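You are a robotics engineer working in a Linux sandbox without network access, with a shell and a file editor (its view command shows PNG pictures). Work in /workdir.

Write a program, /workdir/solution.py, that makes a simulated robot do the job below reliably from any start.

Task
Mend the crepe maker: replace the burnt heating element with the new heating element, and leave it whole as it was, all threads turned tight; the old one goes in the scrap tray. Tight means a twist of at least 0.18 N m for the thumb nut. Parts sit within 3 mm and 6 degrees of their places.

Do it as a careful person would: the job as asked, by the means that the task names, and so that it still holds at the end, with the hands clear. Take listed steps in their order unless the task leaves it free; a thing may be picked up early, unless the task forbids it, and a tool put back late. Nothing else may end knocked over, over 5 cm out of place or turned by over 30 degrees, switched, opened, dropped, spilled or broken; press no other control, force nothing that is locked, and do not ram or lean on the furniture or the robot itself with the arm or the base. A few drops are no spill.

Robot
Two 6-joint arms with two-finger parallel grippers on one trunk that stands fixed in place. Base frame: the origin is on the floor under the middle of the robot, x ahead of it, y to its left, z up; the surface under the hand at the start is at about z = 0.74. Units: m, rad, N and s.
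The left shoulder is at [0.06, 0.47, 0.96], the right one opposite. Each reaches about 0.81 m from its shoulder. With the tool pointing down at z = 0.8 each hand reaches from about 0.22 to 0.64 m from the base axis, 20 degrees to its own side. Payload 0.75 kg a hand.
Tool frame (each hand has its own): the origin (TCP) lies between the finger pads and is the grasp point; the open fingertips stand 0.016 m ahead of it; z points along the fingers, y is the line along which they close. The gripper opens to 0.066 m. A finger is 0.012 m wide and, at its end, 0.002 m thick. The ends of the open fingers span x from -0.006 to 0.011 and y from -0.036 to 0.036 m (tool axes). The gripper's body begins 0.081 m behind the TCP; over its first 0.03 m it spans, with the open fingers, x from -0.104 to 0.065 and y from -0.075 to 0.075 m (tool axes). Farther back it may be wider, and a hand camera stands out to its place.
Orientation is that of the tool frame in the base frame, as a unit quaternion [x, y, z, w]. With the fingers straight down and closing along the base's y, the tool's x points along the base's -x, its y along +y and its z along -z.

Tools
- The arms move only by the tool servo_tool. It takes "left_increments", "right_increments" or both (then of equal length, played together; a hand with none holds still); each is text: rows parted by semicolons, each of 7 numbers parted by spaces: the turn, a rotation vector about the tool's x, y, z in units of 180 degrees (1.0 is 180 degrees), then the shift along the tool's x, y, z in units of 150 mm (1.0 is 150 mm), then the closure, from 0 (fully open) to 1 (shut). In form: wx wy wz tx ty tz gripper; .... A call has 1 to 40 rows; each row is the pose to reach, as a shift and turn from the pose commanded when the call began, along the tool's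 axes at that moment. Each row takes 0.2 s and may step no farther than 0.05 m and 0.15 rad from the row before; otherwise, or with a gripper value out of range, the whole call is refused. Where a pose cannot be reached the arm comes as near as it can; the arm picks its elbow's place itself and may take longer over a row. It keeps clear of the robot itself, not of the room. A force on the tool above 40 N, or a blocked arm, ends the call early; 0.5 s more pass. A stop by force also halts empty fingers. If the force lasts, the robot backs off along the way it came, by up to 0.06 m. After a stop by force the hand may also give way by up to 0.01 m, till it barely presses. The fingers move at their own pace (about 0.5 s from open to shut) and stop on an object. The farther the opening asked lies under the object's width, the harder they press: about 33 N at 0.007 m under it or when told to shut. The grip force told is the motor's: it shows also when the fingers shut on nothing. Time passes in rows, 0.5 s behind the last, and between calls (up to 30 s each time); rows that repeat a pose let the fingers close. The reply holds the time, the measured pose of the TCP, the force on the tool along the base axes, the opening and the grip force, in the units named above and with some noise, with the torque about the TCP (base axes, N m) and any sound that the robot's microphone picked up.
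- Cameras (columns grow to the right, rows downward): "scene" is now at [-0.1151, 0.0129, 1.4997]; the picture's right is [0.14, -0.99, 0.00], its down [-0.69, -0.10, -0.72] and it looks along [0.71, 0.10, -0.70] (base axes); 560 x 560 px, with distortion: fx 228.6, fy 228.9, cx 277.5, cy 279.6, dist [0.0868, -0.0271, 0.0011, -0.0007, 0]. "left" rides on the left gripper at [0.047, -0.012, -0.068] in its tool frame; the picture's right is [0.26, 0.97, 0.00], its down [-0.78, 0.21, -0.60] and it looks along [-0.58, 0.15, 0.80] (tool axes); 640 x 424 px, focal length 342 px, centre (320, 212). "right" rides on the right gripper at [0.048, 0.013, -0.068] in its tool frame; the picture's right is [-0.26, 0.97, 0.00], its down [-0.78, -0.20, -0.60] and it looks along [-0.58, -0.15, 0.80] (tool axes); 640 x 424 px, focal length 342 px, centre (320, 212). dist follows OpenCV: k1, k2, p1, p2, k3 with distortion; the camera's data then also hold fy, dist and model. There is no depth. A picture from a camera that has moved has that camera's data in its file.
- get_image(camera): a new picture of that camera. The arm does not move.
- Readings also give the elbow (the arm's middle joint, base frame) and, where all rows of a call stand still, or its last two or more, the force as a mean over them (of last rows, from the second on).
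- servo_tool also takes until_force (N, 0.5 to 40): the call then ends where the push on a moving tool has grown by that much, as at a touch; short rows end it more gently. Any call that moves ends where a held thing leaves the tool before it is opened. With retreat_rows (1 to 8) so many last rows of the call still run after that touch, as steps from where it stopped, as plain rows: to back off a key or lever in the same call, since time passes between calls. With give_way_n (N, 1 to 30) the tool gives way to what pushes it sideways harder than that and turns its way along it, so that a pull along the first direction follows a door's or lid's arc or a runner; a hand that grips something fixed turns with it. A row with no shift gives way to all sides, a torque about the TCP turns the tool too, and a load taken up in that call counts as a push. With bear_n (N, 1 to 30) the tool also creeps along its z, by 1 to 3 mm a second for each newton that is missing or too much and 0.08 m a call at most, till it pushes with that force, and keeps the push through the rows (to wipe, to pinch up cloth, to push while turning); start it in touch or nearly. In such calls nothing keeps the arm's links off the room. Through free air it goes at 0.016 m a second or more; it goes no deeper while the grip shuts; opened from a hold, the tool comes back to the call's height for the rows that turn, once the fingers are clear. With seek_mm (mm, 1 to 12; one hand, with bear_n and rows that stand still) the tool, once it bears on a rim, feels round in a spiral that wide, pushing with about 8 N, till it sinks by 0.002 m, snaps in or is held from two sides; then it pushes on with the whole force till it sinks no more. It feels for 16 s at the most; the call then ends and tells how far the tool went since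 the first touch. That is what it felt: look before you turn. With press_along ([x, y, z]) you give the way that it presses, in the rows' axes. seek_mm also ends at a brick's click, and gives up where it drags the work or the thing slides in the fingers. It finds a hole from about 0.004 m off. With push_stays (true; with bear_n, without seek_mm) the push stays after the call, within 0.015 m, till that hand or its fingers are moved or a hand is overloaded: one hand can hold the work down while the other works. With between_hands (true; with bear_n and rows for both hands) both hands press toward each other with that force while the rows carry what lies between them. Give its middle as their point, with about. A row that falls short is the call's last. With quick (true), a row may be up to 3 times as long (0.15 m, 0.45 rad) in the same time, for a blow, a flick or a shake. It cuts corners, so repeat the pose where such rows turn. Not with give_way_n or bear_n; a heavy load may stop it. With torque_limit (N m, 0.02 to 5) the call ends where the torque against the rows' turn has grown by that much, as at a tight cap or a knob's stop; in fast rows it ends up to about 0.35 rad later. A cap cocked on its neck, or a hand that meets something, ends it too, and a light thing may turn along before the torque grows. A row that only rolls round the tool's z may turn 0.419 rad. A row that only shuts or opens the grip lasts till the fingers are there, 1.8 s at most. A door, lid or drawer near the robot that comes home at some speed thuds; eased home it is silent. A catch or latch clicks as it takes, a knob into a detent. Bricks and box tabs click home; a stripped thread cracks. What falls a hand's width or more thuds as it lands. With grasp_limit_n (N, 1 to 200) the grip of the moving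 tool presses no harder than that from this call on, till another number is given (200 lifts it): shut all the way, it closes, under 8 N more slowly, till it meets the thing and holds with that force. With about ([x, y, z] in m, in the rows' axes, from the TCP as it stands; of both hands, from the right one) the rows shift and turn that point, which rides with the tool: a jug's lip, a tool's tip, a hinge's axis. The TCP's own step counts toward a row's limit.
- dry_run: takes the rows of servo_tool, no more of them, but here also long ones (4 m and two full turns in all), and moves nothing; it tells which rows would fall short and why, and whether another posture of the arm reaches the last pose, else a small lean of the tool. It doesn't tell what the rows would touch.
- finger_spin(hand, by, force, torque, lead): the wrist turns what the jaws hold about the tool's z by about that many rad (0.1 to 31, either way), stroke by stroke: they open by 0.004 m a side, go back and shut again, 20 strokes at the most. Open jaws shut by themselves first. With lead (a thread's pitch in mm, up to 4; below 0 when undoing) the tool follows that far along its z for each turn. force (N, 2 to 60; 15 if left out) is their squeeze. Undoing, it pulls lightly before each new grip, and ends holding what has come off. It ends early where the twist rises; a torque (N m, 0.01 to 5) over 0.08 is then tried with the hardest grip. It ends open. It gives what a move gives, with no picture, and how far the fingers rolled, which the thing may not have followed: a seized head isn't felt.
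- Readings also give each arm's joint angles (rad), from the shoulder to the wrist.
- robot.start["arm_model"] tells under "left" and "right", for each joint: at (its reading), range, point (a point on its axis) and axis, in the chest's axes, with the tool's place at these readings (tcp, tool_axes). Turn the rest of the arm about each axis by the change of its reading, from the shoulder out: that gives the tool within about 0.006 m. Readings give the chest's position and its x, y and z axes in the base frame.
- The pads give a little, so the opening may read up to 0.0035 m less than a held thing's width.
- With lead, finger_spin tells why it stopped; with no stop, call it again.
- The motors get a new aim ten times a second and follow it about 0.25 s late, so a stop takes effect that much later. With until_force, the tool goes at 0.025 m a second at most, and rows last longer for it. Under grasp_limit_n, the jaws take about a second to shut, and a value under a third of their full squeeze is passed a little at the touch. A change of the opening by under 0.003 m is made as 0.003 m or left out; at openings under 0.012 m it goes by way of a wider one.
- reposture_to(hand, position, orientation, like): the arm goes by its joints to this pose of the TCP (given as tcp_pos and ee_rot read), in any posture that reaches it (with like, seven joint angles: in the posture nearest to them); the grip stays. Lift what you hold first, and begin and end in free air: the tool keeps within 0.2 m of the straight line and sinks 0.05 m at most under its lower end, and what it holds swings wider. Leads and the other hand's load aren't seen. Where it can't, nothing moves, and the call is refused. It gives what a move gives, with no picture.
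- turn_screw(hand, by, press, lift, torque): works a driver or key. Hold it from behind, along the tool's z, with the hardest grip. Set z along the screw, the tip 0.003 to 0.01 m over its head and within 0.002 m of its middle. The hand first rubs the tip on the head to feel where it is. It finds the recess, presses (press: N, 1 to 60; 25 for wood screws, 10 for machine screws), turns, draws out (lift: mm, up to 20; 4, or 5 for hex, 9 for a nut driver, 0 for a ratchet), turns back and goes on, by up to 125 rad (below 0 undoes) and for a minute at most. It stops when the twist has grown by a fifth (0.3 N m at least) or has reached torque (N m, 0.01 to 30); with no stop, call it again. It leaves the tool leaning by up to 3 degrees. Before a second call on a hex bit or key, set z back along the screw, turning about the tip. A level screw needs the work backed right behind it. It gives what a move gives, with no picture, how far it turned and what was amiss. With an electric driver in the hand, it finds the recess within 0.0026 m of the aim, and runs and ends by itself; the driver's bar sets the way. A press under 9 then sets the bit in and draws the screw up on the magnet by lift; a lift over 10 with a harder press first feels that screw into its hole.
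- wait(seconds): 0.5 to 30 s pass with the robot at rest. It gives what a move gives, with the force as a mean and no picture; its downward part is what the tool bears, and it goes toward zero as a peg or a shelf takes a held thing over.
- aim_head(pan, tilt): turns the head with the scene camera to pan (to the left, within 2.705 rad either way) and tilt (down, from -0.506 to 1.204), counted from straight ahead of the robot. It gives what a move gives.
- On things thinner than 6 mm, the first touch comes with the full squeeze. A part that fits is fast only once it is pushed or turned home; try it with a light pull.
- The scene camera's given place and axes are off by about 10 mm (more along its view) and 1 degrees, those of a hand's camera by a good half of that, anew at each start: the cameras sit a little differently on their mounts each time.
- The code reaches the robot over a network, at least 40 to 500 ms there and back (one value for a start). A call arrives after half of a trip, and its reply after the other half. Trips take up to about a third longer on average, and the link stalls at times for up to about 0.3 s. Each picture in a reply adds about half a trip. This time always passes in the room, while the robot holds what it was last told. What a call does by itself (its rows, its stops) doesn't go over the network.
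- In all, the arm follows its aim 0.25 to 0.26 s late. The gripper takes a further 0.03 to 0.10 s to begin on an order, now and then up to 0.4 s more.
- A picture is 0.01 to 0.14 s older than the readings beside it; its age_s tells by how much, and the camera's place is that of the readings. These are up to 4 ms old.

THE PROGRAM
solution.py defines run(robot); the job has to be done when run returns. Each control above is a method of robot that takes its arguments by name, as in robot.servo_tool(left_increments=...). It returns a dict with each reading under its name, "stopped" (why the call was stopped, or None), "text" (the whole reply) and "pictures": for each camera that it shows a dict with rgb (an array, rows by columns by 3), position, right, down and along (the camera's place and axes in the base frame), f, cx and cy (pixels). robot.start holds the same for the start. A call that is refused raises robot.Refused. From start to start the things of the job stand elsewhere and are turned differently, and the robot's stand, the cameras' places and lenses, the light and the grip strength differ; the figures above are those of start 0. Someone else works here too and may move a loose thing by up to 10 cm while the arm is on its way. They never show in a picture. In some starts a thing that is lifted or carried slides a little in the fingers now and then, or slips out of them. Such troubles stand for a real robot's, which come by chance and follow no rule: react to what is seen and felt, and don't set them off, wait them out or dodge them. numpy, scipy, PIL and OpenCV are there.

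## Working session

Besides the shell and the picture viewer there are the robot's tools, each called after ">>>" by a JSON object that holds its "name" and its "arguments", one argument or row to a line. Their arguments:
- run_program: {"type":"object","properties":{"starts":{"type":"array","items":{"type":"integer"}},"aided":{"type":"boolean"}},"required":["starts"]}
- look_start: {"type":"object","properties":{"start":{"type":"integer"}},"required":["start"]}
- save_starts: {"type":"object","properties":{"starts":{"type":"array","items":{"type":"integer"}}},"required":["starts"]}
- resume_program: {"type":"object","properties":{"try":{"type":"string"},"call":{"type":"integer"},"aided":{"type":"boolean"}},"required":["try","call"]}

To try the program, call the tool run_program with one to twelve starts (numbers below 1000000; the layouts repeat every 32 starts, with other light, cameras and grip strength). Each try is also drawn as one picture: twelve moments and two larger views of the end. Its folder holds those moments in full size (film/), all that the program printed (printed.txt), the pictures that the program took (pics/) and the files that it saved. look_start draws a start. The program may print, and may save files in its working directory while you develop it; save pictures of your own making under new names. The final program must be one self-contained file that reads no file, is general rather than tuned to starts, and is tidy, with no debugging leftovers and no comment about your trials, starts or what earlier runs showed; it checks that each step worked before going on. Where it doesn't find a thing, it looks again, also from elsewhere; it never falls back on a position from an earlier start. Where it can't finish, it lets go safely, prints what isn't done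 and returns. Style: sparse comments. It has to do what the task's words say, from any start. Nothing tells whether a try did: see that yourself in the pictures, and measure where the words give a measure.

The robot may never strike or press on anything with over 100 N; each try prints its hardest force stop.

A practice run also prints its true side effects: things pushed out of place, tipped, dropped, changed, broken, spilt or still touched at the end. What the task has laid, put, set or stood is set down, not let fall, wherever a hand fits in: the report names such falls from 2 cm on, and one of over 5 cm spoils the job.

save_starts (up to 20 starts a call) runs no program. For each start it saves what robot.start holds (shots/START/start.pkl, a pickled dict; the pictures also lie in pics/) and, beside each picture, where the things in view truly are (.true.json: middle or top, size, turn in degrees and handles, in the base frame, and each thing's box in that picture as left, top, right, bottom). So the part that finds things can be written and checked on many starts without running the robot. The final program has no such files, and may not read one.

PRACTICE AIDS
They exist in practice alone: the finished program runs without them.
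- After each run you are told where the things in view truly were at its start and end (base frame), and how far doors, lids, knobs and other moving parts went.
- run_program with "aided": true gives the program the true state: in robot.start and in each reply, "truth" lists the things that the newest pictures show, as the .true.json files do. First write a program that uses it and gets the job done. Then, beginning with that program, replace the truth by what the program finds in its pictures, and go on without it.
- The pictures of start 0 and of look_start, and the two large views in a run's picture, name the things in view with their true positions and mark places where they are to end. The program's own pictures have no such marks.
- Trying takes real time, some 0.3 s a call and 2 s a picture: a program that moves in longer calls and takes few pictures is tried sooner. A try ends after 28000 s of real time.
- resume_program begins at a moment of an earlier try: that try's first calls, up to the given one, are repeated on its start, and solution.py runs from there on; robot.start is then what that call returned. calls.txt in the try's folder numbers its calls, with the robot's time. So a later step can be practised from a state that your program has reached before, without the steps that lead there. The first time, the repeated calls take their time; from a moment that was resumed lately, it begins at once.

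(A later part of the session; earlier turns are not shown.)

```bash
cd /workdir/dev; cat src/60_handling.py
```

```text
# ---------------------------------------------------------------- taking and putting

LEANS = (0.4, 0.55, 0.72, 0.1)
ALONG_BAR = (0, 0.03, -0.03, 0.065, -0.065)
SWIVEL, RIM = np.array([(0, -80, 12.5), (0, 72, 4.2)]) * MM


class Handling(Looking):
    hemmed_in = None

    def attach(self, arm, part, pose):
        arm.load, arm.carried, arm.span = part, inv(arm.camera(arm.q)) @ pose, arm.opening
        part.fitted = False

    def take(self, arm, part, grip, spare=1.0):
        """Grips a part, in its seat or where it lies, at the tool pose grip in the part's frame."""
        self.alone(arm)
        arm.grip = closure(opening_for(max(part.span(grip), 0.018), spare))
        arm.swing(part.pose @ grip @ up(-0.042), CLEAR)
        for last in (False, False, True):
            pic = self.see(arm, need=part.fitted)
            if part.fitted:
                part.pose = self.seat(part)
            if not self.spot(arm, pic, part, *((TRACKED, 18) if part.fitted else (LYING, 40))):
                self.lose(part, 'where it was')
            miss = twist(inv(part.pose @ grip) @ arm.pose)
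            if last or (norm(miss[:2]) < 0.006 and norm(miss[3:]) < 0.12):
                break
            arm.line(part.pose @ grip @ up(-0.038))
        part.astray = not part.fitted
        arm.approach(part.pose @ grip)
        arm.fingers(0)
        if not arm.holds(part.span(grip)):
            raise Trouble('the fingers missed the %s' % part.name)
        self.attach(arm, part, part.pose)

    def lift(self, arm, height=0.03):
        arm.line(up(height) @ arm.pose, step=0.012)
        self.see(arm)

    def take_up(self, arm, part, grip, spare):
        """Takes and lifts a part that lies loose; one that sits badly in the fingers is set back."""
        self.take(arm, part, grip, spare)
        self.lift(arm)
        x, y, z = apply(inv(arm.pose) @ arm.load_pose @ grip, PAD) - PAD
        if abs(x) > 0.013 or z > 0.002 + 0.28 * part.size[2]:
            self.let_go(arm)
            raise Trouble('the %s sat badly in the fingers' % part.name)

    def carry(self, arm, P):
        """Swings the load to the pose P, high enough to pass over the maker."""
        hang = max(arm.placing(Q)[2, 3] - arm.load.shape.cloud(Q)[:, 2].min() for Q in (arm.load_pose, P))
        arm.swing(arm.placing(P), max(CLEAR, TABLE + 0.14 + hang))

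    def release(self, arm):
        part = arm.load
        part.pose, part.astray, arm.load = arm.load_pose, True, None
        arm.fingers(opening_for(arm.opening))
        arm.line(arm.pose @ up(-0.035))

    def put(self, arm, place):
        part = arm.load
        self.carry(arm, up(0.016) @ place)
        if arm.read('force')[2] > 14:
            raise Trouble('the %s has come down on something' % part.name)
        self.see(arm)
        arm.line(arm.placing(up(0.0005) @ place), step=0.006, free=False)
        self.release(arm)
        if tilt_of(place) < 0.01 and self.spot(arm, arm.look(), part, guess=place):
            part.pose = part.on_top(part.pose)

    def lay(self, arm, places):
        """Puts what a hand holds down at the first of the places that it reaches."""
        grip = inv(arm.load_pose) @ arm.pose
        for spare, place in ((s, P) for s in (0.8, 0.2) for P in places):
            over = self.holdable(arm, arm.load, up(0.005) @ place, grip, spare)
            if over is not None:
                return self.put(arm, up(-0.005) @ over)
        raise Trouble('there is no place within reach for the %s' % arm.load.name)

    def let_go(self, *arms):
        """Lowers what the hands hold till it is borne, wherever that is, and opens them."""
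        goals = {arm: arm.pose for arm in arms}
        for _ in range(35):
            if min(apply(arm.pose, PAD)[2] for arm in arms) < TABLE + 0.008:
                break
            goals = {arm: up(-0.007) @ T for arm, T in goals.items()}
            if not all(arm.reaches(T, spare=-0.3) for arm, T in goals.items()):
                break
            self.rig.play({arm: arm.path([T]) for arm, T in goals.items()})
            if any((arm.pose - T)[2, 3] > (0.005 if arm.read('force')[2] > 10 else 0.015) for arm, T in goals.items()):
                break
        self.rig.ease(*arms)
        for arm in arms:
            self.release(arm)

    def pick(self, arm, part, grips, spare):
        """Takes a part from where it lies with the first of the grips that the arm can use."""
        for grip in grips:
            pose = self.holdable(arm, part, part.pose, grip, spare)
            if pose is not None:
                part.pose = pose
                self.take_up(arm, part, grip, 2 * spare)
                return True
        return False

    def transfer(self, part, places):
        """Brings a part to one of the places or, where no grip serves at both ends, a stage nearer."""
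        for spare in (1.0, 0.3):
            grips = {arm: [G for G in part.grips if any(self.grips_at(arm, part, P, [G], spare) for P in places)]
                     for arm in self.arms}
            for arm in self.arms:
                if self.pick(arm, part, grips[arm], spare):
                    return self.lay(arm, places)
            for giver, taker in ((a, b) for a in self.arms for b in self.arms if grips[b]):
                if self.hand_over(part, giver, taker, grips[taker], spare):
                    return
        self.resettle(part, places[0], self.pinches(part))

    def tray_places(self):
        """Poses of an element that lies flat in the tray, those nearest to its middle first."""
        if self.tray.astray:
            self.search(self.tray)
        shifts = sorted(((x, y, 0.004) for x in (0, -0.012, 0.012) for y in (0, -0.012, 0.012)), key=lambda s: norm(np.array(s)))
        return [self.tray.pose @ tf(shift) @ rz(yaw) @ tf((0, 0.006, 0)) for shift in shifts for yaw in np.arange(24) * np.pi / 12]

    def hand_over(self, part, giver, taker, wanted, spare):
        """Lays a part where the taker can use one of the grips that it wants: in the tray if the table has no room."""
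        usable = self.grips_at(giver, part, part.pose, None, spare)
        near = part.pose[:2, 3] if giver is taker else (self.table.low[0] + 0.13, -0.06)
        yaws = np.array([-90, -120, 180, -150, -60, 150, -30, 90, 120, 0][:10 // len(part.turns) or 1]) * DEG
        places = list(self.free_places(part.foot, near, yaws, self.footprints(part), 0.01 + 0.01 * spare, 0.02 * (spare < 0.5), 0.25))
        if part is self.new and usable and giver is not taker and spare < 0.5:
            places += self.tray_places()
        for P in places if usable else ():
            grips = self.grips_at(giver, part, P, usable, spare + 0.2)
            if grips and self.grips_at(taker, part, P, wanted, spare + 0.4):
                self.pick(giver, part, grips, spare)
                self.lay(giver, [P])
                return True
        return False

    def stow(self, part):
        """Sees to it that a part lies at its park."""
        for _ in range(6):
            self.ready(part)
            misses = [norm(apply(part.pose @ turn - part.park, part.foot)).max() for turn in part.turns]
            if min(misses) < 0.025 and self.grips_at(self.left, part, part.pose, part.upright, 0.1):
                return
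            self.plan_parks(part)
            self.transfer(part, [part.park])
        raise Trouble('the %s cannot be laid aside' % part.name)

    # parts that have fallen

    def ready(self, part):
        """Finds a part that has gone astray, and sets it upright if it has tumbled."""
        for _ in range(6):
            if part.astray:
                self.search(part)
            if not part.tumbled(part.pose):
                return
            if part.shape is not ELEMENT:
                self.resettle(part, part.park, self.turnings(part, part.pose), self.pinches(part))
            elif not self.turn_over(part):
                self.resettle(part, part.park, self.pinches(part))
        raise Trouble('the %s cannot be set upright' % part.name)

    def turnings(self, part, pose):
        """Ways to turn a tumbled part a stage toward upright: its pose, the grip, and the attitude to let it go in."""
        if part.shape is ELEMENT:
            return [(pose, ry(np.pi) @ tips(SWIVEL * (1, 1, -1), np.pi / 2, 0.7) @ up(0.006), rx(-1.22))]
        if part is self.bar:
            return [(pose, tf(part.middle) @ rx(-np.pi / 2) @ tips((x, 0, 0), yaw, pitch), rx(0.84))
                    for x in ALONG_BAR for pitch in (0, 0.3, -0.3, 0.6) for yaw in (0, np.pi)]
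        tilt = tilt_of(pose)
        excess = tilt - np.pi / 2 * (tilt > 2)
        leans = [(a, b) for a in LEANS for b in LEANS if -0.1 < excess - a - b < 0.33]
        return [(P, tf(part.middle) @ ry(-tilt) @ T @ up(0.003 * (tilt < 2)), ry(tilt - before - after))
                for before, after in sorted(leans, key=lambda ab: abs(excess - sum(ab))) for P in part.variants(pose)
                for T in (tips((0, 0, 0), 0, -before), tips((0, 0, 0), np.pi, before))]

    def pinches(self, part):
        """Ways to get a part out of a tight place, from any side, and to set it down the same way up."""
        frames = [(P, flat(*apply(P, part.heart + shift * X), np.arctan2(-x, y)) @ rx(np.arcsin(z)))
                  for shift in (ALONG_BAR if part is self.bar else [0]) for P in part.variants(part.pose)
                  for x, y, z in P[:3, :3].T[part.size < (0.03 if part.tumbled(P) else 0.05)] if abs(z) < 0.75]
        if part.shape is NUT and len(frames) < 6:
            frames += [(frames[0][0], flat(*part.centre, yaw)) for yaw in np.arange(12) * np.pi / 12]
        return [(P, inv(P) @ frame @ rx(roll) @ tips((0, 0, 0), yaw, pitch) @ up(0.0025), part.rest(P))
                for roll in (0, 0.3, -0.3) for pitch in (0, 0.35, -0.35, 0.7, -0.7, 1.0)
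                for P, frame in frames for yaw in (0, np.pi)]

    def handy(self, part, pose, spare):
        """Whether a part that lies at this pose can be taken on from there."""
        if not part.tumbled(pose):
            return any(self.grips_at(arm, part, pose, None, spare) for arm in self.arms)
        return any(self.can(arm, P @ grip, spare, self.things(part), opening_for(part.span(grip)))
                   for P, grip, _ in self.turnings(part, pose)[:24] for arm in self.arms)

    def open_places(self, part, goal, gap, overhang):
        """A choice of free places all over the table, most of them near the goal."""
        places = list(self.free_places(part.foot, goal[:2, 3], np.arange(12) * np.pi / 6, self.footprints(part), gap, overhang, 0.9))
        return [places[int(k)] for k in np.geomspace(1, len(places), 300) - 1] if places else []

    def turn_over(self, part):
        """Takes an element that lies on its back by the ends of its block, and stands it aslant on its rim.
        The block swivels between the fingers as the hand comes down."""
        things, [(pose, grip, attitude)] = self.things(part), self.turnings(part, part.pose)
        opening = opening_for(part.span(grip))
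        slants = [tf((0, 0.0004 * angle, 0)) @ tf(RIM) @ rx(-angle * DEG) @ tf(-RIM) for angle in (70, 58, 45, 30, 15, 0)]
        way = [tips(apply(S, SWIVEL), -np.pi / 2, -pitch * DEG) @ up(0.006) for S, pitch in zip(slants, (70, 70, 64, 52, 40, 28))]
        for arm, spare in ((arm, spare) for spare in (0.7, 0.25) for arm in self.arms):
            for P in self.open_places(part, part.park, 0.02, -0.02) if self.can(arm, pose @ grip, spare, things, opening) else ():
                if all(self.can(arm, P @ T, spare, things, opening) for T in way) and self.handy(part, P, spare):
                    self.take_up(arm, part, grip, spare)
                    self.carry(arm, up(0.02) @ P @ way[0] @ inv(arm.pose) @ arm.load_pose)
                    say('turn over', mmdeg(P), arm.q)
                    arm.line(*(up(0.002) @ P @ T for T in way[1:]), step=0.012, free=False)
                    arm.carried = inv(arm.camera(arm.q)) @ P
                    say('turned', arm.read('force'), arm.opening)
                    self.let_go(arm)
                    return True
        return False

    def resettle(self, part, goal, *choices):
        """Takes a part in the first of the ways that will do, and sets it down in the open, toward a goal."""
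        things = self.things(part)
        leeways = (0.7, 0.02, -0.02), (0.25, 0.02, -0.02), (0.1, 0.008, 0.02 * (part.shape is not NUT))
        for ways, (spare, gap, overhang) in ((ways, leeway) for ways in choices for leeway in leeways):
            places = self.open_places(part, goal, gap, overhang)
            for arm, (pose, grip, attitude) in ((arm, way) for arm in self.arms for way in ways):
                if not self.can(arm, pose @ grip, spare, things, opening_for(max(part.span(grip), 0.018), spare)):
                    continue
                opening, held, rest = opening_for(part.span(grip)), part.grounded(attitude), part.grounded(part.rest(attitude))
                held = up(MM + np.clip(-apply(held @ grip, finger_points(opening))[:, 2].min(), 0, 0.007)) @ held
                for P in places:
                    if self.can(arm, P @ held @ grip, spare + 0.2, things, opening) and self.handy(part, P @ rest, spare + 0.3):
                        part.pose = pose
                        self.take_up(arm, part, grip, spare)
                        return self.put(arm, P @ held)
        self.hemmed_in, part.astray = part, True
        raise Trouble('the %s is out of reach' % part.name)


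# ---------------------------------------------------------------- fitting parts over pins

class Fitting(Handling):
    """holes names, for each arm at work, the point of the load that has to pass over a pin."""

    def borne(self, holes):
        """The pose of a load that is held by one hand or by two."""
        if len(holes) == 1:
            return next(iter(holes)).load_pose
        a, b = (apply(arm.load_pose, holes[arm]) for arm in self.arms)
        x = unit(b - a)
        P = flat(*(a + b) / 2, np.arctan2(x[1], x[0])) @ ry(-np.arcsin(x[2]))
        return P @ tf(-sum(holes.values()) / 2)

    def bring(self, holes, *places, step=0.006, free=True):
        P, way = self.borne(holes), []
        for A, B in zip((P,) + places, places):
            move = twist(inv(A) @ B)
            n = int(max(norm(move[:3]) / step, norm(move[3:]) / 0.05)) + 1
            way += [blend(A, B, k / n) @ inv(P) for k in range(1, n + 1)]
        self.rig.move({arm: arm.checked([arm.solve(D @ arm.pose) for D in way]) for arm in holes}, free)

    def offset(self, arm, hole):
        """How far a hole of the load is from its place, along the maker's axes."""
        return apply(inv(self.seat(arm.load)) @ arm.load_pose, hole) - hole

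    def shoulder_step(self, arm, hole, height):
        """The step of the shoulder alone that lowers a hole to a height over its place."""
        depth = max(0.0, self.offset(arm, hole)[2] - height)
        return np.eye(6)[1] * arm.joint_steps(apply(arm.load_pose, hole), -depth * Z)[1]

    def sink(self, holes, height):
        self.rig.move({arm: arm.nudged(self.shoulder_step(arm, hole, height)) for arm, hole in holes.items()})
        for arm in holes:
            self.see(arm)
        log('sunk', [np.round((self.offset(arm, hole)) * 1e3, 1) for arm, hole in holes.items()], [arm.read('force') for arm in holes])
        return max(self.offset(arm, hole)[2] for arm, hole in holes.items())

    def aim_at(self, holes, mouth, oriented):
        """Hovers just over the pins' tips, and turns the wrists till the shoulders need only sink."""
        for _ in range(5):
            for arm in holes:
                self.see(arm, need=True)
            misses = {arm: mouth * Z - self.offset(arm, hole) for arm, hole in holes.items()}
            along, steps = np.mean([miss[0] for miss in misses.values()]), {}
            for arm, hole in holes.items():
                shift = self.rig.anchor[:3, :3] @ (along, *misses[arm][1:])
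                turn = wrap(yaw_of(self.rig.anchor) - yaw_of(arm.load_pose)) if oriented else None
                step = arm.joint_steps(apply(arm.load_pose, hole), shift, turn)
                step[1] *= 1 + 2 * MM / shift[2] if shift[2] < -3.2 * MM else 0
                steps[arm] = step * (np.abs(step) > [1, 0, 1, 2.2e-3, 2.2e-3, 5e-3])
            log('aim', [np.round(m * 1e3, 1) for m in misses.values()], [np.round(s * 1e3, 1) for s in steps.values()])
            if not np.any(list(steps.values())):
                return
            self.rig.move({arm: arm.nudged(step) for arm, step in steps.items()})

    def feel_round(self, holes, radius, oriented):
        """Circles with the wrists while the load bears on the pins."""
        t = np.arange(1, 19) / 18
        path = np.vstack([np.c_[np.cos(16 * t), np.sin(16 * t), 0 * t, np.sin(11 * t) / 0.09] * (radius * t)[:, None], np.zeros(4)])
        aims = {}
        for arm, hole in holes.items():
            start, point = arm.joints_of(arm.aim), apply(arm.load_pose, hole)
            steps = [arm.joint_steps(point, p[:3], p[3] if oriented else None) * (0, 0, 0, 1, 1, 1) for p in path]
            aims[arm] = [forward(arm.side, start + step) for step in steps]
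        self.rig.move(aims)

    def slip_on(self, holes, mouth, oriented=False, deep=False):
        """Lowers the load till its holes have passed the tips of their pins, at the height mouth over its seat."""
        part = next(iter(holes)).load

        def passes(depth):
            return (self.sink(holes, mouth - depth) < mouth - 0.002
                    and (not deep or self.sink(holes, mouth - 0.011) < mouth - 0.006))

        for attempt in range(4):
            seat = self.seat(part)
            if part.shape is NUT:
                seat = flat(*seat[:3, 3], yaw_of(self.borne(holes)))
            self.bring(holes, up(mouth + 0.008) @ seat, free=attempt == 0)
            self.aim_at(holes, mouth, oriented)
            if passes(0.005):
                return
            self.feel_round(holes, (3 + attempt) * MM, oriented)
            if passes(0.0035):
                return
        raise Trouble('the %s does not go on' % part.name)

    def offer(self, part, seat, mouth):
        """Carries a part with the left hand to over its pins."""
        arm = self.left
        self.ready(part)
        grips = [G for G in part.upright if self.can(arm, seat @ G, 0.5)]
        if not self.pick(arm, part, grips, 0.3):
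            self.stow(part)
            if not self.pick(arm, part, grips, 0.1):
                raise Trouble('the %s is out of reach' % part.name)
        self.carry(arm, up(mouth + 0.02) @ seat)
        self.see(arm, need=True)
        if tilt_of(inv(arm.load_pose) @ arm.pose) < np.pi - 0.12:
            raise Trouble('the %s is askew in the fingers' % part.name)

    def leave_seated(self, arm):
        part = arm.load
        self.rig.ease(arm)
        self.release(arm)
        part.fitted, part.astray = True, False
        self.check_seated(arm, part)

    def check_seated(self, arm, part):
        pic = self.see(arm)
        fit = find(pic, part.shape, self.seat(part), TRACKED * (1, 1, 1, 3, 3, 3), [(HOUSING, self.rig.anchor)])
        P = inv(self.seat(part)) @ pic.pose @ fit.T
        spot = part.spot * (-arm.side, 1, 1)
        say('seated', part.name, '%.2f' % fit.share, mmdeg(P), np.round((apply(P, spot) - spot) * 1e3, 1))
        miss = apply(P, spot) - spot
        if fit.share < 0.55 or norm(miss[:2]) > 0.005 or not -0.005 < miss[2] < 0.0035 or norm(rotvec(P)) > 8 * DEG:
            part.pose = pic.pose @ fit.T
            self.lose(part, 'down in its seat')

    def look_up(self, part):
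        """Finds a part that has gone astray, which may have dropped into its seat."""
        if part.astray:
            self.search(part)
            x, y, z = apply(inv(self.seat(part)) @ part.pose, part.middle) - part.middle
            part.fitted = np.hypot(x, y) < 0.005 and abs(z) < (0.017 if part.shape is NUT else 0.003) and tilt_of(part.pose) < 0.15
```

```bash
cd /workdir/dev; cat src/70_job.py src/90_run.py; cat devhead.py devrun.py; cat t27.py
```

```text
# ---------------------------------------------------------------- the job

EAR = 0.13
PLUG_MOUTH, BAR_MOUTHS, PLATE_MOUTH = 11 * MM, (23.5 * MM, 11.5 * MM), 19.5 * MM
OVER_STUDS = 0.07


def ears(M):
    return apply(M, [(-EAR, 0, 0), (EAR, 0, 0)])


def towed(M, g, goal):
    """The poses that the maker takes while its ear on the side g is drawn straight to goal."""
    ear, tail, way = apply(M, (g * EAR, 0, 0)), apply(M, (-g * 0.2, 0, 0)), []
    for p in np.linspace(ear, goal, int(norm(goal - ear) / 0.012) + 2)[1:]:
        ahead = unit(p - tail)
        tail = p - (0.2 + EAR) * ahead
        way.append(flat(*(p - EAR * ahead), np.arctan2(g * ahead[1], g * ahead[0])))
    return way


class Job(Nuts):
    def prepare(self):
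        for arm in self.arms:
            arm.grip = 0.0
        self.rig.move({arm: arm.route(down((0.36, 0.42 * arm.side, 0.97))) for arm in self.arms}, free=True)
        for arm in self.arms:
            for x, y in ((0.3, 0.3), (0.34, 0.55), (0.25, 0.45)):
                if arm.find_mount():
                    break
                arm.swing(down((x, y * arm.side, 0.97), 0.6 * arm.side))
        self.find_maker()
        self.home = self.rig.anchor
        self.survey(self.new, self.tray)

    # sliding the maker

    def tow_plan(self, goal, futile):
        """Which hand is to take which ear, how, and where to draw it, to bring the maker nearer to goal."""
        M = self.rig.anchor
        room = self.room_beside(self.footprints()[1:])
        least = min(room[cells(apply(P, MAKER_FOOT))].min() for P in (M, goal))
        misses = dict(zip((-1, 1), ears(goal) - ears(M)))
        for share, g in ((s, g) for s in (1, 0.7, 0.4) for g in sorted(misses, key=lambda g: -norm(misses[g]))):
            end = apply(M, (g * EAR, 0, 0)) + share * misses[g]
            way = towed(M, g, end)
            foot = np.array([apply(P, MAKER_FOOT) for P in way])
            if (norm(share * misses[g]) < 0.014 or room[cells(foot)].min() < min(least - 0.004, 0.008)
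                    or not self.table.over(foot, 0.05).all()):
                continue
            for pitch, arm in ((p, arm) for p in np.arange(0, 0.65, 0.1) for arm in self.arms):
                grip = tips((g * EAR, 0, 0.106), np.pi * (arm.side < 0), pitch) @ up(0.007)
                if (arm, g) not in futile and all(arm.reaches(P @ grip, raised(P @ grip), spare=0.7) for P in (M, way[-1])):
                    return arm, g, grip, end
        return None

    def tow(self, arm, g, grip, end):
        self.alone(arm)
        arm.grip = closure(0.056)
        arm.swing(self.rig.anchor @ grip @ up(-0.045), CLEAR)
        self.see(arm, need=True)
        M = self.rig.anchor
        arm.approach(M @ grip)
        arm.fingers(0)
        if not arm.holds(0.0355):
            raise Trouble('the fingers missed the ear of the plate')
        way = [up(0.002) @ P @ grip for P in towed(M, g, end)]
        if self.rig.play({arm: arm.path(way)}) and norm(np.array(arm.read('force'))) < 33:
            short = (way[-1] - arm.pose)[:3, 3] * (1, 1, 0)
            self.rig.play({arm: [tf(short * t) @ arm.aim for t in (0.4, 0.8, 1.1)]})
        say('tow', arm.name, g, '%.0f' % (tilt_of(grip) / DEG), np.round((way[-1] - arm.pose)[:3, 3] * 1e3), arm.read('force'), arm.opening)
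        self.rig.ease(arm)
        arm.fingers(0.056)
        self.rig.set_anchor(towed(M, g, np.r_[apply(arm.pose, PAD)[:2], TABLE])[-1])
        arm.line(arm.pose @ up(-0.045))
        if not (self.face(arm, apply(self.rig.anchor, (0.06 * g, 0, 0.1)), 0.27) and self.see(arm, moved=True).maker_seen):
            self.find_maker()

    def slide(self, goal, good_enough):
        futile = []
        for _ in range(7):
            log('slide', mmdeg(self.rig.anchor), mmdeg(goal))
            if good_enough():
                return True
            plan, before = self.tow_plan(goal, futile), ears(self.rig.anchor)
            if plan is None:
                return False
            self.tow(*plan)
            if norm(ears(self.rig.anchor) - before).max() < 0.008:
                futile.append(plan[:2])
        return good_enough()

    def draw_near(self):
        """Slides the maker to where the left hand reaches all of it from above and both hands reach its handles."""
        if not self.workable(self.rig.anchor, 0.8):
            bench = self.bench()
            if bench is None:
                raise Trouble('there is no room to work on the maker')
            self.slide(bench, lambda: norm(ears(bench) - ears(self.rig.anchor)).max() < 0.06 and self.workable(self.rig.anchor, 0.8))
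            self.survey()
        self.plan_parks()
        for distance, turn in ((0.3, 0.0), (0.2, 0.5)):
            if self.face(self.right, apply(self.rig.anchor, (0.1, 0, 0.1)), distance, turn):
                self.see(self.right)

    def make_room(self, part):
        """Slides the maker away from a part that lies too close to it to be taken."""
        M = self.rig.anchor
        x, y, z = apply(inv(M), part.centre)
        way = -np.sign(x) * X if abs(x) - 0.03 > abs(y) else -np.sign(y) * Y
        goal = M @ tf(0.045 * way)
        if self.plate.fitted and z < 0.08 and max(abs(x), abs(y)) < 0.26:
            self.slide(goal, lambda: norm(ears(goal) - ears(self.rig.anchor)).max() < 0.02)

    def slide_back(self):
        near = lambda limit: norm(ears(self.home) - ears(self.rig.anchor)).max() < limit
        if not self.slide(self.home, lambda: near(0.03)) and not near(0.05):
            raise Trouble('the maker is not back where it stood')

    # the plate

    @property
    def holes(self):
        return {arm: np.array([-arm.side * EAR, 0, 0.031]) for arm in self.arms}

    def handle_grips(self, other_end):
        """For each hand, how it can hold the plate both where it is and at the other end, or None."""
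        plate = self.plate
        if plate.astray:
            self.search(plate)
            self.rest(*self.arms)
        if plate.fitted:
            plate.pose = self.seat(plate)
        plate.pose = plate.pose @ rz(np.pi * (plate.pose[1, 0] > 0))
        options = {arm: [self.handle_grip(arm, plate.pose, other_end, spare=s) for s in (1.0, 0.6, 0.2)] for arm in self.arms}
        return {arm: next((G for G in options[arm] if G is not None), None) for arm in self.arms[::-1]}

    def drag_plate(self):
        """Slides the plate over the table to its park, with whichever hand reaches it."""
        plate = self.plate
        for arm, grip in self.handle_grips(plate.park).items():
            if grip is not None:
                self.take(arm, plate, grip)
                over = up(max(0.0, plate.pose[2, 3] - TABLE) + MM) @ plate.park
                arm.line(arm.placing(over), step=0.01)
                return self.let_go(arm)
        raise Trouble('the plate is out of reach')

    def take_plate(self, other_end):
        """Takes the plate by both handles, each hand after its own look."""
        plate, seen = self.plate, {}
        if any(grip is None for grip in self.handle_grips(other_end).values()) and not plate.fitted:
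            self.drag_plate()
        for arm, grip in self.handle_grips(other_end).items():
            if grip is None:
                raise Trouble('a handle of the plate is out of reach')
            arm.grip = 0.0
            over = plate.pose @ grip @ up(-0.035)
            arm.swing(over @ up(-0.035 * arm.reaches(over @ up(-0.035))), CLEAR)
            for hover in (arm.line, arm.settle):
                pic = self.see(arm, need=plate.fitted)
                if plate.fitted:
                    plate.pose = self.seat(plate)
                elif not self.spot(arm, pic, plate, reach=40):
                    self.lose(plate, 'where it was')
                hover(plate.pose @ grip @ up(-0.021))
            arm.approach(plate.pose @ grip)
            seen[arm] = plate.pose
        self.rig.play({arm: [0.0] for arm in self.arms})
        if not all(arm.holds(plate.width) for arm in self.arms):
            raise Trouble('the fingers missed a handle of the plate')
        for arm in self.arms:
            self.attach(arm, plate, seen[arm])

    def carry_plate(self, place, hover):
        """Lifts the plate over the studs, carries it and brings it down to hover over a place."""
        P, top = self.borne(self.holes), self.seat(self.plate)[2, 3] + OVER_STUDS
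        if P[2, 3] < top - 0.01:
            self.bring(self.holes, up(0.022) @ P)
        for Q, step in ((flat(*P[:2, 3], top, yaw_of(P)), 0.018), (flat(*place[:2, 3], top, yaw_of(place)), 0.022),
                        (up(hover) @ place, 0.018)):
            self.bring(self.holes, Q, step=step)
            for arm in self.arms:
                self.see(arm)
            log('plate', mmdeg(self.borne(self.holes)), [arm.read('force') for arm in self.arms])

    def leave_plate(self, place):
        self.bring(self.holes, up(-0.002) @ place, free=False)
        self.plate.pose = self.borne(self.holes)
        log('plate down', mmdeg(inv(place) @ self.plate.pose), [arm.read('force') for arm in self.arms])
        self.rig.ease(*self.arms)
        for arm in self.arms:
            arm.load = None
        self.rig.play({arm: [OPEN] for arm in self.arms})
        self.rig.move({arm: arm.path([arm.pose @ up(-0.04)]) for arm in self.arms}, free=True)

    def park_plate(self):
        plate = self.plate
        self.carry_plate(plate.park, 0.014)
        self.leave_plate(plate.park)
        plate.astray = not self.spot(self.left, self.left.look(), plate)

    def plate_off(self):
        if self.plate.fitted and not self.workable(self.rig.anchor, 0.4):
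            self.draw_near()
        self.take_plate(self.plate.park)
        self.park_plate()

    def plate_on(self):
        plate = self.plate
        self.take_plate(self.seat(plate))
        self.carry_plate(self.seat(plate), PLATE_MOUTH + 0.022)
        self.slip_on(self.holes, PLATE_MOUTH, deep=True)
        self.leave_plate(self.seat(plate))
        plate.fitted, plate.astray = True, False
        for arm in self.arms:
            self.check_seated(arm, plate)

    # the inside

    def remove(self, part):
        """Takes a part out of the maker and lays it aside."""
        arm = self.left
        self.look_up(part)
        if part.fitted:
            self.plan_parks()
            if part.shape is NUT:
                self.unscrew(part)
            else:
                part.pose = self.seat(part)
                self.take(arm, part, part.grips[0])
                if part is self.old:
                    self.unplug()
                arm.line(up(0.03) @ arm.pose, step=0.008, free=False)
                self.lift(arm, 0.02)
            self.lay(arm, [part.park])
        self.stow(part)

    def unplug(self):
        arm, P = self.left, self.left.pose
        for force in (12, 20, 28, 36, 44, 52):
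            self.rig.move({arm: [blend(arm.aim, arm.pressing(P, force * Z), t) for t in (0.5, 1)]})
            say('pull', force, arm.read('force'), np.round((arm.pose - P)[:3, 3] * 1e3, 1))
            if (arm.pose - P)[2, 3] > 0.005:
                return
        raise Trouble('the burnt element does not come out')

    def plug_in(self):
        arm, new = self.left, self.new
        self.offer(new, self.seat(new), PLUG_MOUTH + 0.01)
        self.slip_on({arm: new.spot}, PLUG_MOUTH, oriented=True)
        P, gap = arm.placing(self.seat(new)), np.inf
        for force in (8, 16, 24, 30, 35):
            self.rig.play({arm: [blend(arm.aim, arm.pressing(P, -force * Z), t) for t in (0.33, 0.66, 1)]})
            self.see(arm)
            say('push', force, arm.read('force'), np.round(self.offset(arm, new.spot) * 1e3, 1), extra(self.rig.now))
            before, gap = gap, self.offset(arm, new.spot)[2]
            if force > 20 and before - 0.7 * MM < gap < 3.5 * MM:
                return self.leave_seated(arm)
        raise Trouble('the new element does not go home')

    def bar_on(self):
        arm, bar = self.left, self.bar
        self.offer(bar, self.seat(bar), BAR_MOUTHS[0])
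        for mouth in BAR_MOUTHS:
            self.slip_on({arm: ORIGIN}, mouth, oriented=True)
        self.bring({arm: ORIGIN}, up(-MM) @ self.seat(bar), free=False)
        self.leave_seated(arm)

    def screw_on(self, nut):
        self.look_up(nut)
        if not nut.fitted:
            self.perch(nut)
        self.tighten(nut)

    def scrap(self):
        for _ in range(5):
            self.search(self.tray)
            self.ready(self.old)
            inside = apply(inv(self.tray.pose) @ self.old.pose, np.vstack([hoops(76), patch(20, -88, -62)]))
            say('in tray', np.abs(inside).max(0))
            if np.all(np.abs(inside) < (0.109, 0.109, 0.016)):
                return
            self.transfer(self.old, self.tray_places())
        raise Trouble('the burnt element does not lie inside the tray')

    def steps(self):
        left, right, inner = self.nuts
        return [('find the maker and the parts', self.prepare),
                ('draw the maker within reach', self.draw_near),
                ('lay the new element ready', lambda: self.stow(self.new)),
                ('take the left thumb nut off', lambda: self.remove(left)),
                ('take the right thumb nut off', lambda: self.remove(right)),
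                ('lift the plate off', self.plate_off),
                ('take the inner thumb nut off', lambda: self.remove(inner)),
                ('take the clamp bar off', lambda: self.remove(self.bar)),
                ('pull the burnt element out', lambda: self.remove(self.old)),
                ('plug the new element in', self.plug_in),
                ('put the clamp bar back', self.bar_on),
                ('screw the inner thumb nut tight', lambda: self.screw_on(inner)),
                ('put the plate back', self.plate_on),
                ('screw the left thumb nut tight', lambda: self.screw_on(left)),
                ('screw the right thumb nut tight', lambda: self.screw_on(right)),
                ('lay the burnt element in the scrap tray', self.scrap),
                ('slide the maker back', self.slide_back)]

    # mishaps

    def set_down(self, arms):
        """Puts what the hands hold down at its park or, failing that, where it is."""
        part = arms[0].load
        try:
            if len(arms) == 2:
                return self.park_plate()
            if part is not self.plate:
                if arms[0].pose[2, 3] < CLEAR - 0.03:
                    self.lift(arms[0])
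                P = arms[0].load_pose
                free = self.free_places(part.foot, P[:2, 3], np.arange(6) * np.pi / 3, self.footprints() + [apply(P, part.foot)], 0.015)
                return self.lay(arms[0], [part.park] * int(norm((P - part.park)[:2, 3]) > 0.04) + list(free)[:300:3])
        except Trouble as trouble:
            print(trouble)
        if any(arm.load for arm in arms):
            self.let_go(*(arm for arm in arms if arm.load))

    def clear_hands(self):
        """Stops pressing, sets down what is held, and lifts the hands clear."""
        self.rig.ease(*self.arms)
        for arm in self.arms:
            if not arm.load and arm.grip == 1 and arm.opening > 0.004:
                arm.fingers(arm.opening + 0.014)
            if not arm.load and arm.pose[2, 3] < CLEAR - 0.01:
                back = arm.pose @ up(-0.03 * arm.reaches(arm.pose @ up(-0.03)))
                self.rig.play({arm: arm.path([back, arm.above(back, CLEAR)])})
        holders = [arm for arm in self.arms if arm.load]
        if holders:
            self.set_down(holders)

    def recover(self):
        self.clear_hands()
        part, self.hemmed_in = self.hemmed_in, None
        if part:
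            self.make_room(part)
        if self.maker_missed:
            self.find_maker()
            if self.plate.fitted and self.old.fitted:
                self.draw_near()

    def retire(self):
        self.clear_hands()
        self.rest(*self.arms)


def run(robot):
    job = Job(robot)

    def attempt(name, step, tries):
        for count in range(tries):
            try:
                if count:
                    job.recover()
                step()
                return True
            except (Trouble, robot.Refused) as trouble:
                print('%s: %s' % (name, trouble))
        return False

    steps = job.steps()
    while steps and attempt(*steps[0], tries=6):
        steps.pop(0)
    undone = [name for name, _ in steps]
    if not attempt('take the hands away', job.retire, tries=3):
        undone.append('take the hands away')
    print('Not done: ' + '; '.join(undone) if undone else 'Done.')


# ---------------------------------------------------------------- development only
import pickle, os, time
np.set_printoptions(precision=4, suppress=True, linewidth=200)
LOGF = open('log.txt', 'a'); LOG = []; NPIC = [0]
def log(*a):
    print(*a, file=LOGF, flush=True)
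def say(*a):
    log('**', *a)
    if str(a[0]).startswith(('!!', 'Trace')): print(*a)
def extra(r):
    return ' | '.join(l for l in r['text'].split('\n') if not l.startswith(('left_', 'right_', 'chest', 'head', 'clock')) and 'joints allow' not in l)
def mmdeg(T):
    return np.round(twist(T) * [1e3, 1e3, 1e3, 1 / DEG, 1 / DEG, 1 / DEG], 1)
NCALL = [0]; T0 = time.time()
START = int(os.getcwd().split('start')[-1]) if 'start' in os.getcwd() else -1
def _call(self, tool, **kw):
    r = getattr(self.robot, tool)(**kw); NCALL[0] += 1
    self.now = {**self.now, **r}
    hs = [h for h in SIDE if h + '_increments' in kw or kw.get('hand') == h] or (list(SIDE) if tool == 'wait' else [])
    opts = {k: (v if 'incr' not in k else v.count(';') + 1) for k, v in kw.items()}
    s = '#%d %.1f %s %s' % (NCALL[0], r.get('clock', 0), tool[:6], ' '.join('%s=%s' % (k.replace('_increments', ''), v) for k, v in opts.items()))
    for h in hs:
        a = getattr(self, h)
        s += ' %s%s F%s T%s op %.1f/%.0f' % (h[0].upper(), np.round(a.pose[:3, 3] * 1e3, 1), r[h + '_force'], r[h + '_wrist_torque'], r[h + '_opening'] * 1e3, r[h + '_grip_force'])
    log(s, r.get('stopped') or '', extra(r), 'rt%d' % (time.time() - T0))
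    return r
Rig.call = _call
def _picture(self, camera):
    r = self.robot.get_image(camera=camera); NCALL[0] += 1
    NPIC[0] += 1; self.now = {**self.now, **r}
    if NPIC[0] == 1: log(list(r))
    arm = getattr(self, camera, None)
    pickle.dump(dict(pic={**r['pictures'][camera], 'rgb': cv2.imencode('.jpg', r['pictures'][camera]['rgb'], [1, 95])[1]}, anchor=self.anchor, cam=camera, last={k: v for k, v in self.now.items() if k != 'pictures'}, truth=r.get('truth'), call=NCALL[0],
                     mount=arm and arm.mount, error=arm and arm.error), open('v%03d.pkl' % NPIC[0], 'wb'))
    self.truth = r.get('truth')
    log('#%d pic %d %s' % (NCALL[0], NPIC[0], camera))
    return Picture(r['pictures'][camera])
Rig.picture = _picture
def dump_state(job, name):
    rig = job.rig; plain = lambda o: {k: (v.name if k == 'load' and v else v) for k, v in vars(o).items() if k not in ('rig', 'shape', 'foot', 'grips', 'upright', 'middle', 'turns', 'seat', 'spot', 'width', 'weight')}
    st = dict(arms={h: plain(getattr(rig, h)) for h in SIDE}, parts={p.name: plain(p) for p in job.parts}, home=job.home, table=job.table and vars(job.table), call=NCALL[0], rig={k: getattr(rig, k) for k in ('state', 'doubt', 'anchor')})
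    pickle.dump(st, open('state_%s.pkl' % name, 'wb')); log('STATE', name, 'call', NCALL[0], 'rt', int(time.time() - T0))
def load_state(job, path):
    st = pickle.load(open(path, 'rb')); rig = job.rig
    for h in SIDE:
        arm = getattr(rig, h); vars(arm).update(st['arms'][h])
        arm.load = next((p for p in job.parts if p.name == arm.load), None)
    vars(rig).update(st['rig']); job.home = st['home']; job.table = Table.__new__(Table); vars(job.table).update(st['table'])
    for p in job.parts: vars(p).update(st['parts'][p.name])
    NCALL[0] = st['call']
def things(rig, *names):
    return [t['centre'] + [t['yaw'], t['tilt']] for t in getattr(rig, 'truth', None) or [] if any(n in t['name'] for n in names) and 'centre' in t]
def truth(rig, name, t=None):
    return [flat(*x['centre'][:2], x['foot_top_z'][0], x['yaw'] * DEG) for x in (t or rig.truth) if x['name'] == name]

_play = Rig.play
def play(self, aims, free=False, **o):
    q0 = {a: (a.q, a.joints_of(a.aim)) for a in aims}
    r = _play(self, aims, free, **o)
    with open('moves.pkl', 'ab') as f:
        for a, p in aims.items():
            pickle.dump(dict(call=NCALL[0], arm=a.name, free=free, q0=q0[a][0], aim0=q0[a][1], cmd=[inverse(a.side, T) for T in p if np.ndim(T)], q=a.q, F=a.read('force'), T=a.read('wrist_torque'), ok=r, op=a.opening), f)
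    return r
Rig.play = play


RESUME = @RESUME@
def run(robot):
    import traceback
    job = Job(robot); rig = job.rig
    steps = job.steps() + [("retire", job.retire)]; first, last = 0, @LAST@
    if RESUME:
        first = RESUME[1]; load_state(job, '/workdir/runs/%s_start%d/state_%d.pkl' % (RESUME[0], START, first))
    for k in range(first, min(last, len(steps))):
        name, step = steps[k]
        for attempt in range(@TRIES@):
            try:
                if attempt: job.recover()
                step(); break
            except (Trouble, robot.Refused) as t:
                say('!! %s: %s (call %d)' % (name, t, NCALL[0]))
            except Exception:
                say(traceback.format_exc()); return
        else:
            return
        dump_state(job, k + 1)
    print('end', NCALL[0], rig.now['clock'], int(time.time() - T0))
from t26 import *
def mk():
    w=Shape(1.0); w.drum(0,0,13.75,6.3,18.1)
    h=Shape(0.5); h.solids=NUT.solids
    for z in (0,18.1): h.circle(0,0,z,3.05)
    b=Shape(1.0); b.drum(0,0,7.6,0,6.3); b.solids+=w.solids
    return w,h,b
W,H,B=mk(); FIX=np.full(6,1e-5)
def one(c):
    run,k,P,tag=c
    if load(run,k)['cam']=='scene' or 0.3<tilt_of(P)<2.8: return None
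    pic=handpic(run,k)
    if P[2,2]<0: P=P@NF
    a=find(pic,NUT,levelled(P,MIDDLES[NUT]),LYING*(1,1,4,2,2,2),(),40)
    if a.share<0.68: return None
    w=refine(pic,W,a.T,LYING,reaches=(5,3,2))
    s=[refine(pic,S,T,FIX,reaches=(2,)) for S,T in ((H,w.T),(H,w.T@NF),(B,w.T@NF))]
    # darkness of the hole
    def dark(T,z):
        uv=pic.project(apply(T,np.array([(2.0*np.cos(t),2.0*np.sin(t),z) for t in np.arange(12)*np.pi/6])*MM))
        return float(pic.sample(uv[None]).mean())
    d=dark(w.T,18.1)/dark(w.T@NF,0)
    Q=pic.pose@a.T
    tr=[t for t in pic.d['truth'] or [] if 'nut' in t['name'] and norm(np.array(t['centre'][:2])-Q[:2,3])<0.02]
    return s[2].share-s[0].share,d,0,'%s %3d %-6s hole up %.2f flip %.2f boss %.2f %3d dark %.2f z %.1f slant %.0f dist %.0f true %s'%(run,k,tag,s[0].share,s[1].share,s[2].share,s[2].count,d,(Q[2,3]-TABLE)*1e3,np.degrees(np.arccos(abs(unit(a.T[:3,3])@a.T[:3,2]))),a.T[2,3]*1e3,tr[0]['tilt'] if tr else '?')
if __name__=='__main__':
    cv2.setNumThreads(1)
    runs=[os.path.basename(d) for d in sorted(glob.glob('/workdir/runs/01[5-9]_*'))]
    C=[c for r in runs for c in cases(r)]+[c for r in runs if r>'017' for c in lying(r)]
    with mp.Pool(2) as p: r=[x for x in p.map(one,C,1) if x]
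    for j in (0,):
        r.sort(key=lambda x:-x[j]); print(len(r),np.percentile([x[j] for x in r],[10,50,90]))
        for x in r[10:24]: print("%.2f"%x[0],x[-1])
```

```bash
cd /workdir/runs; grep -h "^\*\* tow" 019_*/log.txt | head -70; echo; grep -h "^risen" 01[6-9]_*/log.txt | awk '{print $2}' | sort -g | head -30 | tr '\n' ' '; echo; grep -h "^\*\* tight" 019_*/log.txt | head -40
```

```text
** tow left 1 174 [-2. -3.  6.] [19.4, -13.0, -4.5] 0.0363
** tow left 1 174 [ 6. 16.  8.] [-28.4, 10.8, -1.0] 0.0366
** tow right 1 151 [-91. 158.   4.] [9.5, 9.2, -2.7] 0.0368
** tow left 1 151 [11.  2.  1.] [-9.0, -8.7, -7.5] 0.0358
** tow left 1 146 [18. 16.  0.] [5.4, -24.3, -9.0] 0.036
** tow left 1 146 [-12. -29.   8.] [1.8, -2.2, 2.5] 0.0358
** tow left 1 146 [-11. -26.   6.] [-1.2, 0.2, 2.9] 0.0358
** tow left -1 180 [-6. -9.  5.] [14.5, -12.1, -1.4] 0.036
** tow left 1 180 [-17. -15.   2.] [22.0, 1.4, -4.2] 0.0365
** tow left 1 180 [-2. 10.  6.] [-17.8, 0.7, -3.4] 0.037
** tow left -1 180 [ 1.  1. -2.] [7.4, -19.5, -5.5] 0.0358
** tow left 1 180 [-2. -2.  4.] [19.9, -16.0, -8.3] 0.036
** tow left -1 180 [-14. -13.   7.] [-15.7, 23.8, 1.1] 0.0392
** tow left -1 180 [-10. -19.   2.] [27.1, 0.2, -3.3] 0.036
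** tow right 1 174 [ 11. -11.   1.] [-18.6, -6.3, 0.2] 0.0368
** tow right 1 174 [ 4. -8.  2.] [-19.3, -2.5, -0.6] 0.0368
** tow right 1 163 [-102.  113.    5.] [8.5, 6.3, 2.8] 0.039
** tow left 1 146 [12.  8.  2.] [6.3, -25.2, -10.9] 0.036
** tow right 1 169 [ 64. -61.   0.] [2.9, -1.9, 4.2] 0.0372
** tow right 1 169 [ 55. -53.   1.] [6.8, 5.5, 6.2] 0.039
** tow right 1 169 [ 47. -48.   3.] [6.4, 5.2, 5.6] 0.0389
** tow left -1 180 [ 10. -19.   9.] [-24.0, 24.4, 4.8] 0.0358
** tow right 1 174 [  7. -22.   4.] [-22.2, -0.5, -0.3] 0.0366
** tow left 1 146 [1. 2. 6.] [17.2, -15.5, -9.0] 0.0363
** tow left -1 180 [-2. -6.  2.] [21.2, 0.8, -8.6] 0.0361
** tow left 1 151 [  2. -19.  14.] [10.0, -6.0, 3.0] 0.0334
** tow left -1 180 [-3.  0.  5.] [-26.2, 11.2, 2.1] 0.0363
** tow left -1 180 [-0.  9.  0.] [5.0, -19.5, -4.5] 0.036
** tow left 1 163 [ -6. -10.   2.] [20.0, -1.8, -4.6] 0.0365
** tow left -1 180 [-12. -16.   4.] [11.2, -18.1, -2.0] 0.0362
** tow left -1 180 [-13. -27.   3.] [-3.4, 28.4, 3.5] 0.0374
** tow left 1 146 [41. 32.  4.] [-29.4, 17.4, 7.6] 0.036
** tow left 1 146 [15. 21. 30.] [-18.4, -1.3, -3.8] 0.0371
** tow left 1 174 [10.  7.  1.] [-0.2, -20.2, -1.7] 0.036
** tow left 1 174 [-24. -33.   6.] [-18.0, 31.6, 3.9] 0.036
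** tow left 1 174 [-24. -34.   5.] [-18.7, 34.9, 6.4] 0.036
** tow right 1 157 [ 8. -6.  1.] [15.9, 28.0, -7.9] 0.036
** tow left 1 180 [-20. -13.   4.] [-8.3, 28.0, 0.8] 0.036
** tow left -1 180 [-1. -6. -0.] [22.5, -0.6, 0.3] 0.0363
** tow left -1 180 [15. 10.  9.] [-35.0, 5.0, 2.5] 0.0349
** tow left 1 180 [7. 8. 3.] [9.9, -21.0, -7.9] 0.0358

-7.4 -7.0 -7.0 -6.7 -6.6 -6.6 -6.6 -6.6 -6.6 -6.6 -6.5 -6.5 -6.5 -6.5 -6.5 -6.5 -6.4 -6.4 -6.4 -6.4 -6.4 -6.4 -6.4 -6.4 -6.3 -6.3 -6.3 -6.3 -6.3 -6.3 
** tight inner thumb nut 9 0.54 0.12 -0.0
** tight left thumb nut 7 0.45 0.1 -0.1
** tight right thumb nut 7 0.45 0.04 0.2
** tight inner thumb nut 7 0.45 0.08 -0.4
** tight inner thumb nut 7 0.45 0.03 0.3
** tight left thumb nut 7 0.39 0.05 0.2
** tight right thumb nut 8 0.56 0.05 0.7
** tight inner thumb nut 7 0.46 0.14 0.2
** tight left thumb nut 10 0.5 0.12 -0.2
** tight right thumb nut 8 0.45 0.08 1.2
** tight inner thumb nut 7 0.3 0.04 -0.0
** tight left thumb nut 8 0.39 0.12 0.1
** tight right thumb nut 7 0.48 0.06 1.2
** tight inner thumb nut 7 0.56 0.14 -0.2
** tight left thumb nut 8 0.46 0.08 -0.2
** tight right thumb nut 8 0.47 0.11 0.1
** tight inner thumb nut 8 0.46 0.07 0.2
** tight left thumb nut 7 0.54 0.0 0.5
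** tight right thumb nut 11 0.48 0.08 1.3
** tight inner thumb nut 7 0.38 0.11 -0.2
** tight left thumb nut 8 0.57 0.09 0.4
** tight right thumb nut 7 0.46 0.06 0.7
** tight inner thumb nut 8 0.45 0.08 -0.4
** tight left thumb nut 7 0.46 0.04 -0.3
** tight right thumb nut 9 0.48 0.08 -0.0
** tight inner thumb nut 7 0.57 0.05 -0.1
** tight left thumb nut 8 0.49 0.07 0.5
** tight right thumb nut 7 0.49 0.04 0.7
** tight inner thumb nut 7 0.47 0.06 0.2
** tight left thumb nut 7 0.46 0.04 0.4
** tight right thumb nut 7 0.4 0.09 -0.2
** tight inner thumb nut 7 0.41 0.14 0.4
** tight left thumb nut 8 0.29 0.06 0.8
** tight right thumb nut 8 0.34 0.08 0.7
```

```bash
cd /workdir/runs; for d in 019_*; do echo "== $d"; grep -h '!!' $d/log.txt | cut -c1-160; tail -n 3 $d/log.txt | head -1 | cut -c1-60; done; cat /workdir/dev/t26.py
```

```text
== 019_start160
#571 1290.8 servo_ left=2 right=2 L[ 424.6  148.1 1031.5] F[
== 019_start163
** !! draw the maker within reach: the fingers missed the ear of the plate (call 33)
** !! draw the maker within reach: the fingers missed the ear of the plate (call 42)
** !! draw the maker within reach: the fingers missed the ear of the plate (call 51)
** !! lay the new element ready: a move was cut short (out of reach) (call 108)
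** !! take the left thumb nut off: the left thumb nut has slipped out of the fingers (call 166)
** !! screw the left thumb nut tight: the left thumb nut does not get tight (call 573)
** !! screw the left thumb nut tight: the left thumb nut does not get tight (call 650)
** !! screw the left thumb nut tight: the left thumb nut does not get tight (call 725)
** !! screw the left thumb nut tight: a move was cut short (stopped in row 1 (left hand): the force on the tool passed its limit at 40 N (the readings are from 
** !! screw the left thumb nut tight: the left thumb nut does not get tight (call 815)
** !! screw the left thumb nut tight: the left thumb nut does not get tight (call 898)
#897 2391.2 servo_ left=30 torque_limit=0.12 L[448.2 348.7 8
== 019_start164
#552 1169.6 servo_ left=2 right=2 L[199.6 697.8 977.2] F[-0.
== 019_start166
** !! screw the right thumb nut tight: the right thumb nut has slipped out of the fingers (call 486)
#663 1275.1 servo_ left=2 right=2 L[ 452.1  231.7 1025.6] F[
== 019_start168
** !! put the clamp bar back: the clamp bar has slipped out of the fingers (call 268)
** !! put the clamp bar back: the clamp bar has slipped out of the fingers (call 313)
** !! put the plate back: the plate has slipped out of the fingers (call 416)
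#650 1327.4 servo_ left=2 right=2 L[ 419.   194.1 1021.6] F[
== 019_start169
#622 1329.1 servo_ left=2 right=2 L[198.4 696.5 981.7] F[0.6
== 019_start173
** !! lay the new element ready: the new element has slipped out of the fingers (call 82)
** !! lay the new element ready: the new element is not where it was (call 93)
** !! screw the left thumb nut tight: the left thumb nut has slipped out of the fingers (call 490)
** !! lay the burnt element in the scrap tray: the burnt element has slipped out of the fingers (call 696)
#779 1617.0 servo_ left=2 right=2 L[199.8 698.2 981.3] F[1.2
== 019_start175
** !! lay the new element ready: the new element has slipped out of the fingers (call 77)
** !! plug the new element in: the new element has slipped out of the fingers (call 271)
** !! screw the left thumb nut tight: the left thumb nut is not where it was (call 462)
#638 1248.9 servo_ left=2 right=2 L[ 489.6  219.  1037.7] F[
== 019_start177
** !! screw the left thumb nut tight: the left thumb nut is not where it was (call 423)
#622 1216.8 servo_ left=2 right=2 L[473.4 110.2 997.6] F[-1.
== 019_start180
#593 1121.1 servo_ left=2 right=2 L[197.1 697.3 982.7] F[0.1
== 019_start183
** !! put the clamp bar back: the clamp bar is not down in its seat (call 282)
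#579 1060.5 servo_ left=2 right=2 L[194.  697.5 971.2] F[-1.
== 019_start184
** !! pull the burnt element out: the burnt element has slipped out of the fingers (call 242)
#616 1132.1 servo_ left=2 right=2 L[ 420.8  222.4 1040.9] F[
from t19 import *
import multiprocessing as mp
NF=tf(MIDDLES[NUT])@ry(np.pi)@tf(-MIDDLES[NUT])
def cases(run):
    k=None;n=0
    for l in open(f'/workdir/runs/{run}/log.txt',errors='ignore'):
        m=re.match(r'STATE (\d+)',l)
        if m: n=int(m.group(1))
        m=re.match(r'#\d+ pic (\d+)',l)
        if m: k=int(m.group(1))
        m=re.match(r'found (\w+) thumb nut \[(.*)\]',l)
        if m:
            v=np.array(m.group(2).split(),float); P=tf(v[:3]*MM,v[3:]*DEG)
            yield run,k-1,P,'first'; yield run,k,P,'second'; yield run,k+1,P,'take'
def lying(run):
    for n,name in ((4,'left'),(5,'right'),(7,'inner')):
        try: st=state(run,n)
        except Exception: continue
        P=st['parts'][name+' thumb nut']['pose']; k=None
        ks=[]
        for l in open(f'/workdir/runs/{run}/log.txt',errors='ignore'):
            m=re.match(r'#\d+ pic (\d+)',l)
            if m: k=int(m.group(1))
            if l.startswith('STATE %d '%n): ks.append((k,'put'))
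            if l.startswith('spot %s thumb'%name) and len(ks)==1 and k>ks[0][0]: ks.append((k,'retake'))
        for k,t in ks: yield run,k,P,t
def one(c):
    run,k,P,tag=c
    if load(run,k)['cam']=='scene' or 0.3<tilt_of(P)<2.8: return None
    pic=handpic(run,k)
    if P[2,2]<0: P=P@NF
    a=find(pic,NUT,levelled(P,MIDDLES[NUT]),LYING*(1,1,4,2,2,2),(),40)
    if a.share<0.68: return None
    Q=pic.pose@a.T
    b=find(pic,NUT,Q@NF,LYING,(),18)
    tr=[t for t in pic.d['truth'] or [] if 'nut' in t['name'] and norm(np.array(t['centre'][:2])-Q[:2,3])<0.02]
    return b.count/a.count,'%s %3d %-6s up %.2f %3d flip %.2f %3d z %.1f slant %.0f dist %.0f true %s'%(run,k,tag,a.share,a.count,b.share,b.count,(Q[2,3]-TABLE)*1e3,np.degrees(np.arccos(abs(unit(a.T[:3,3])@a.T[:3,2]))),a.T[2,3]*1e3,tr[0]['tilt'] if tr else '?')
if __name__=='__main__':
    cv2.setNumThreads(1)
    runs=[os.path.basename(d) for d in sorted(glob.glob('/workdir/runs/01[5-9]_*'))]
    C=[c for r in runs for c in cases(r)]+[c for r in runs if r>'017' for c in lying(r)]
    with mp.Pool(2) as p: r=[x for x in p.map(one,C,1) if x]
    r.sort(reverse=True); print(len(r),np.percentile([a for a,s in r],[10,50,90]))
    for a,s in r[:45]: print('%.2f'%a,s)
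```

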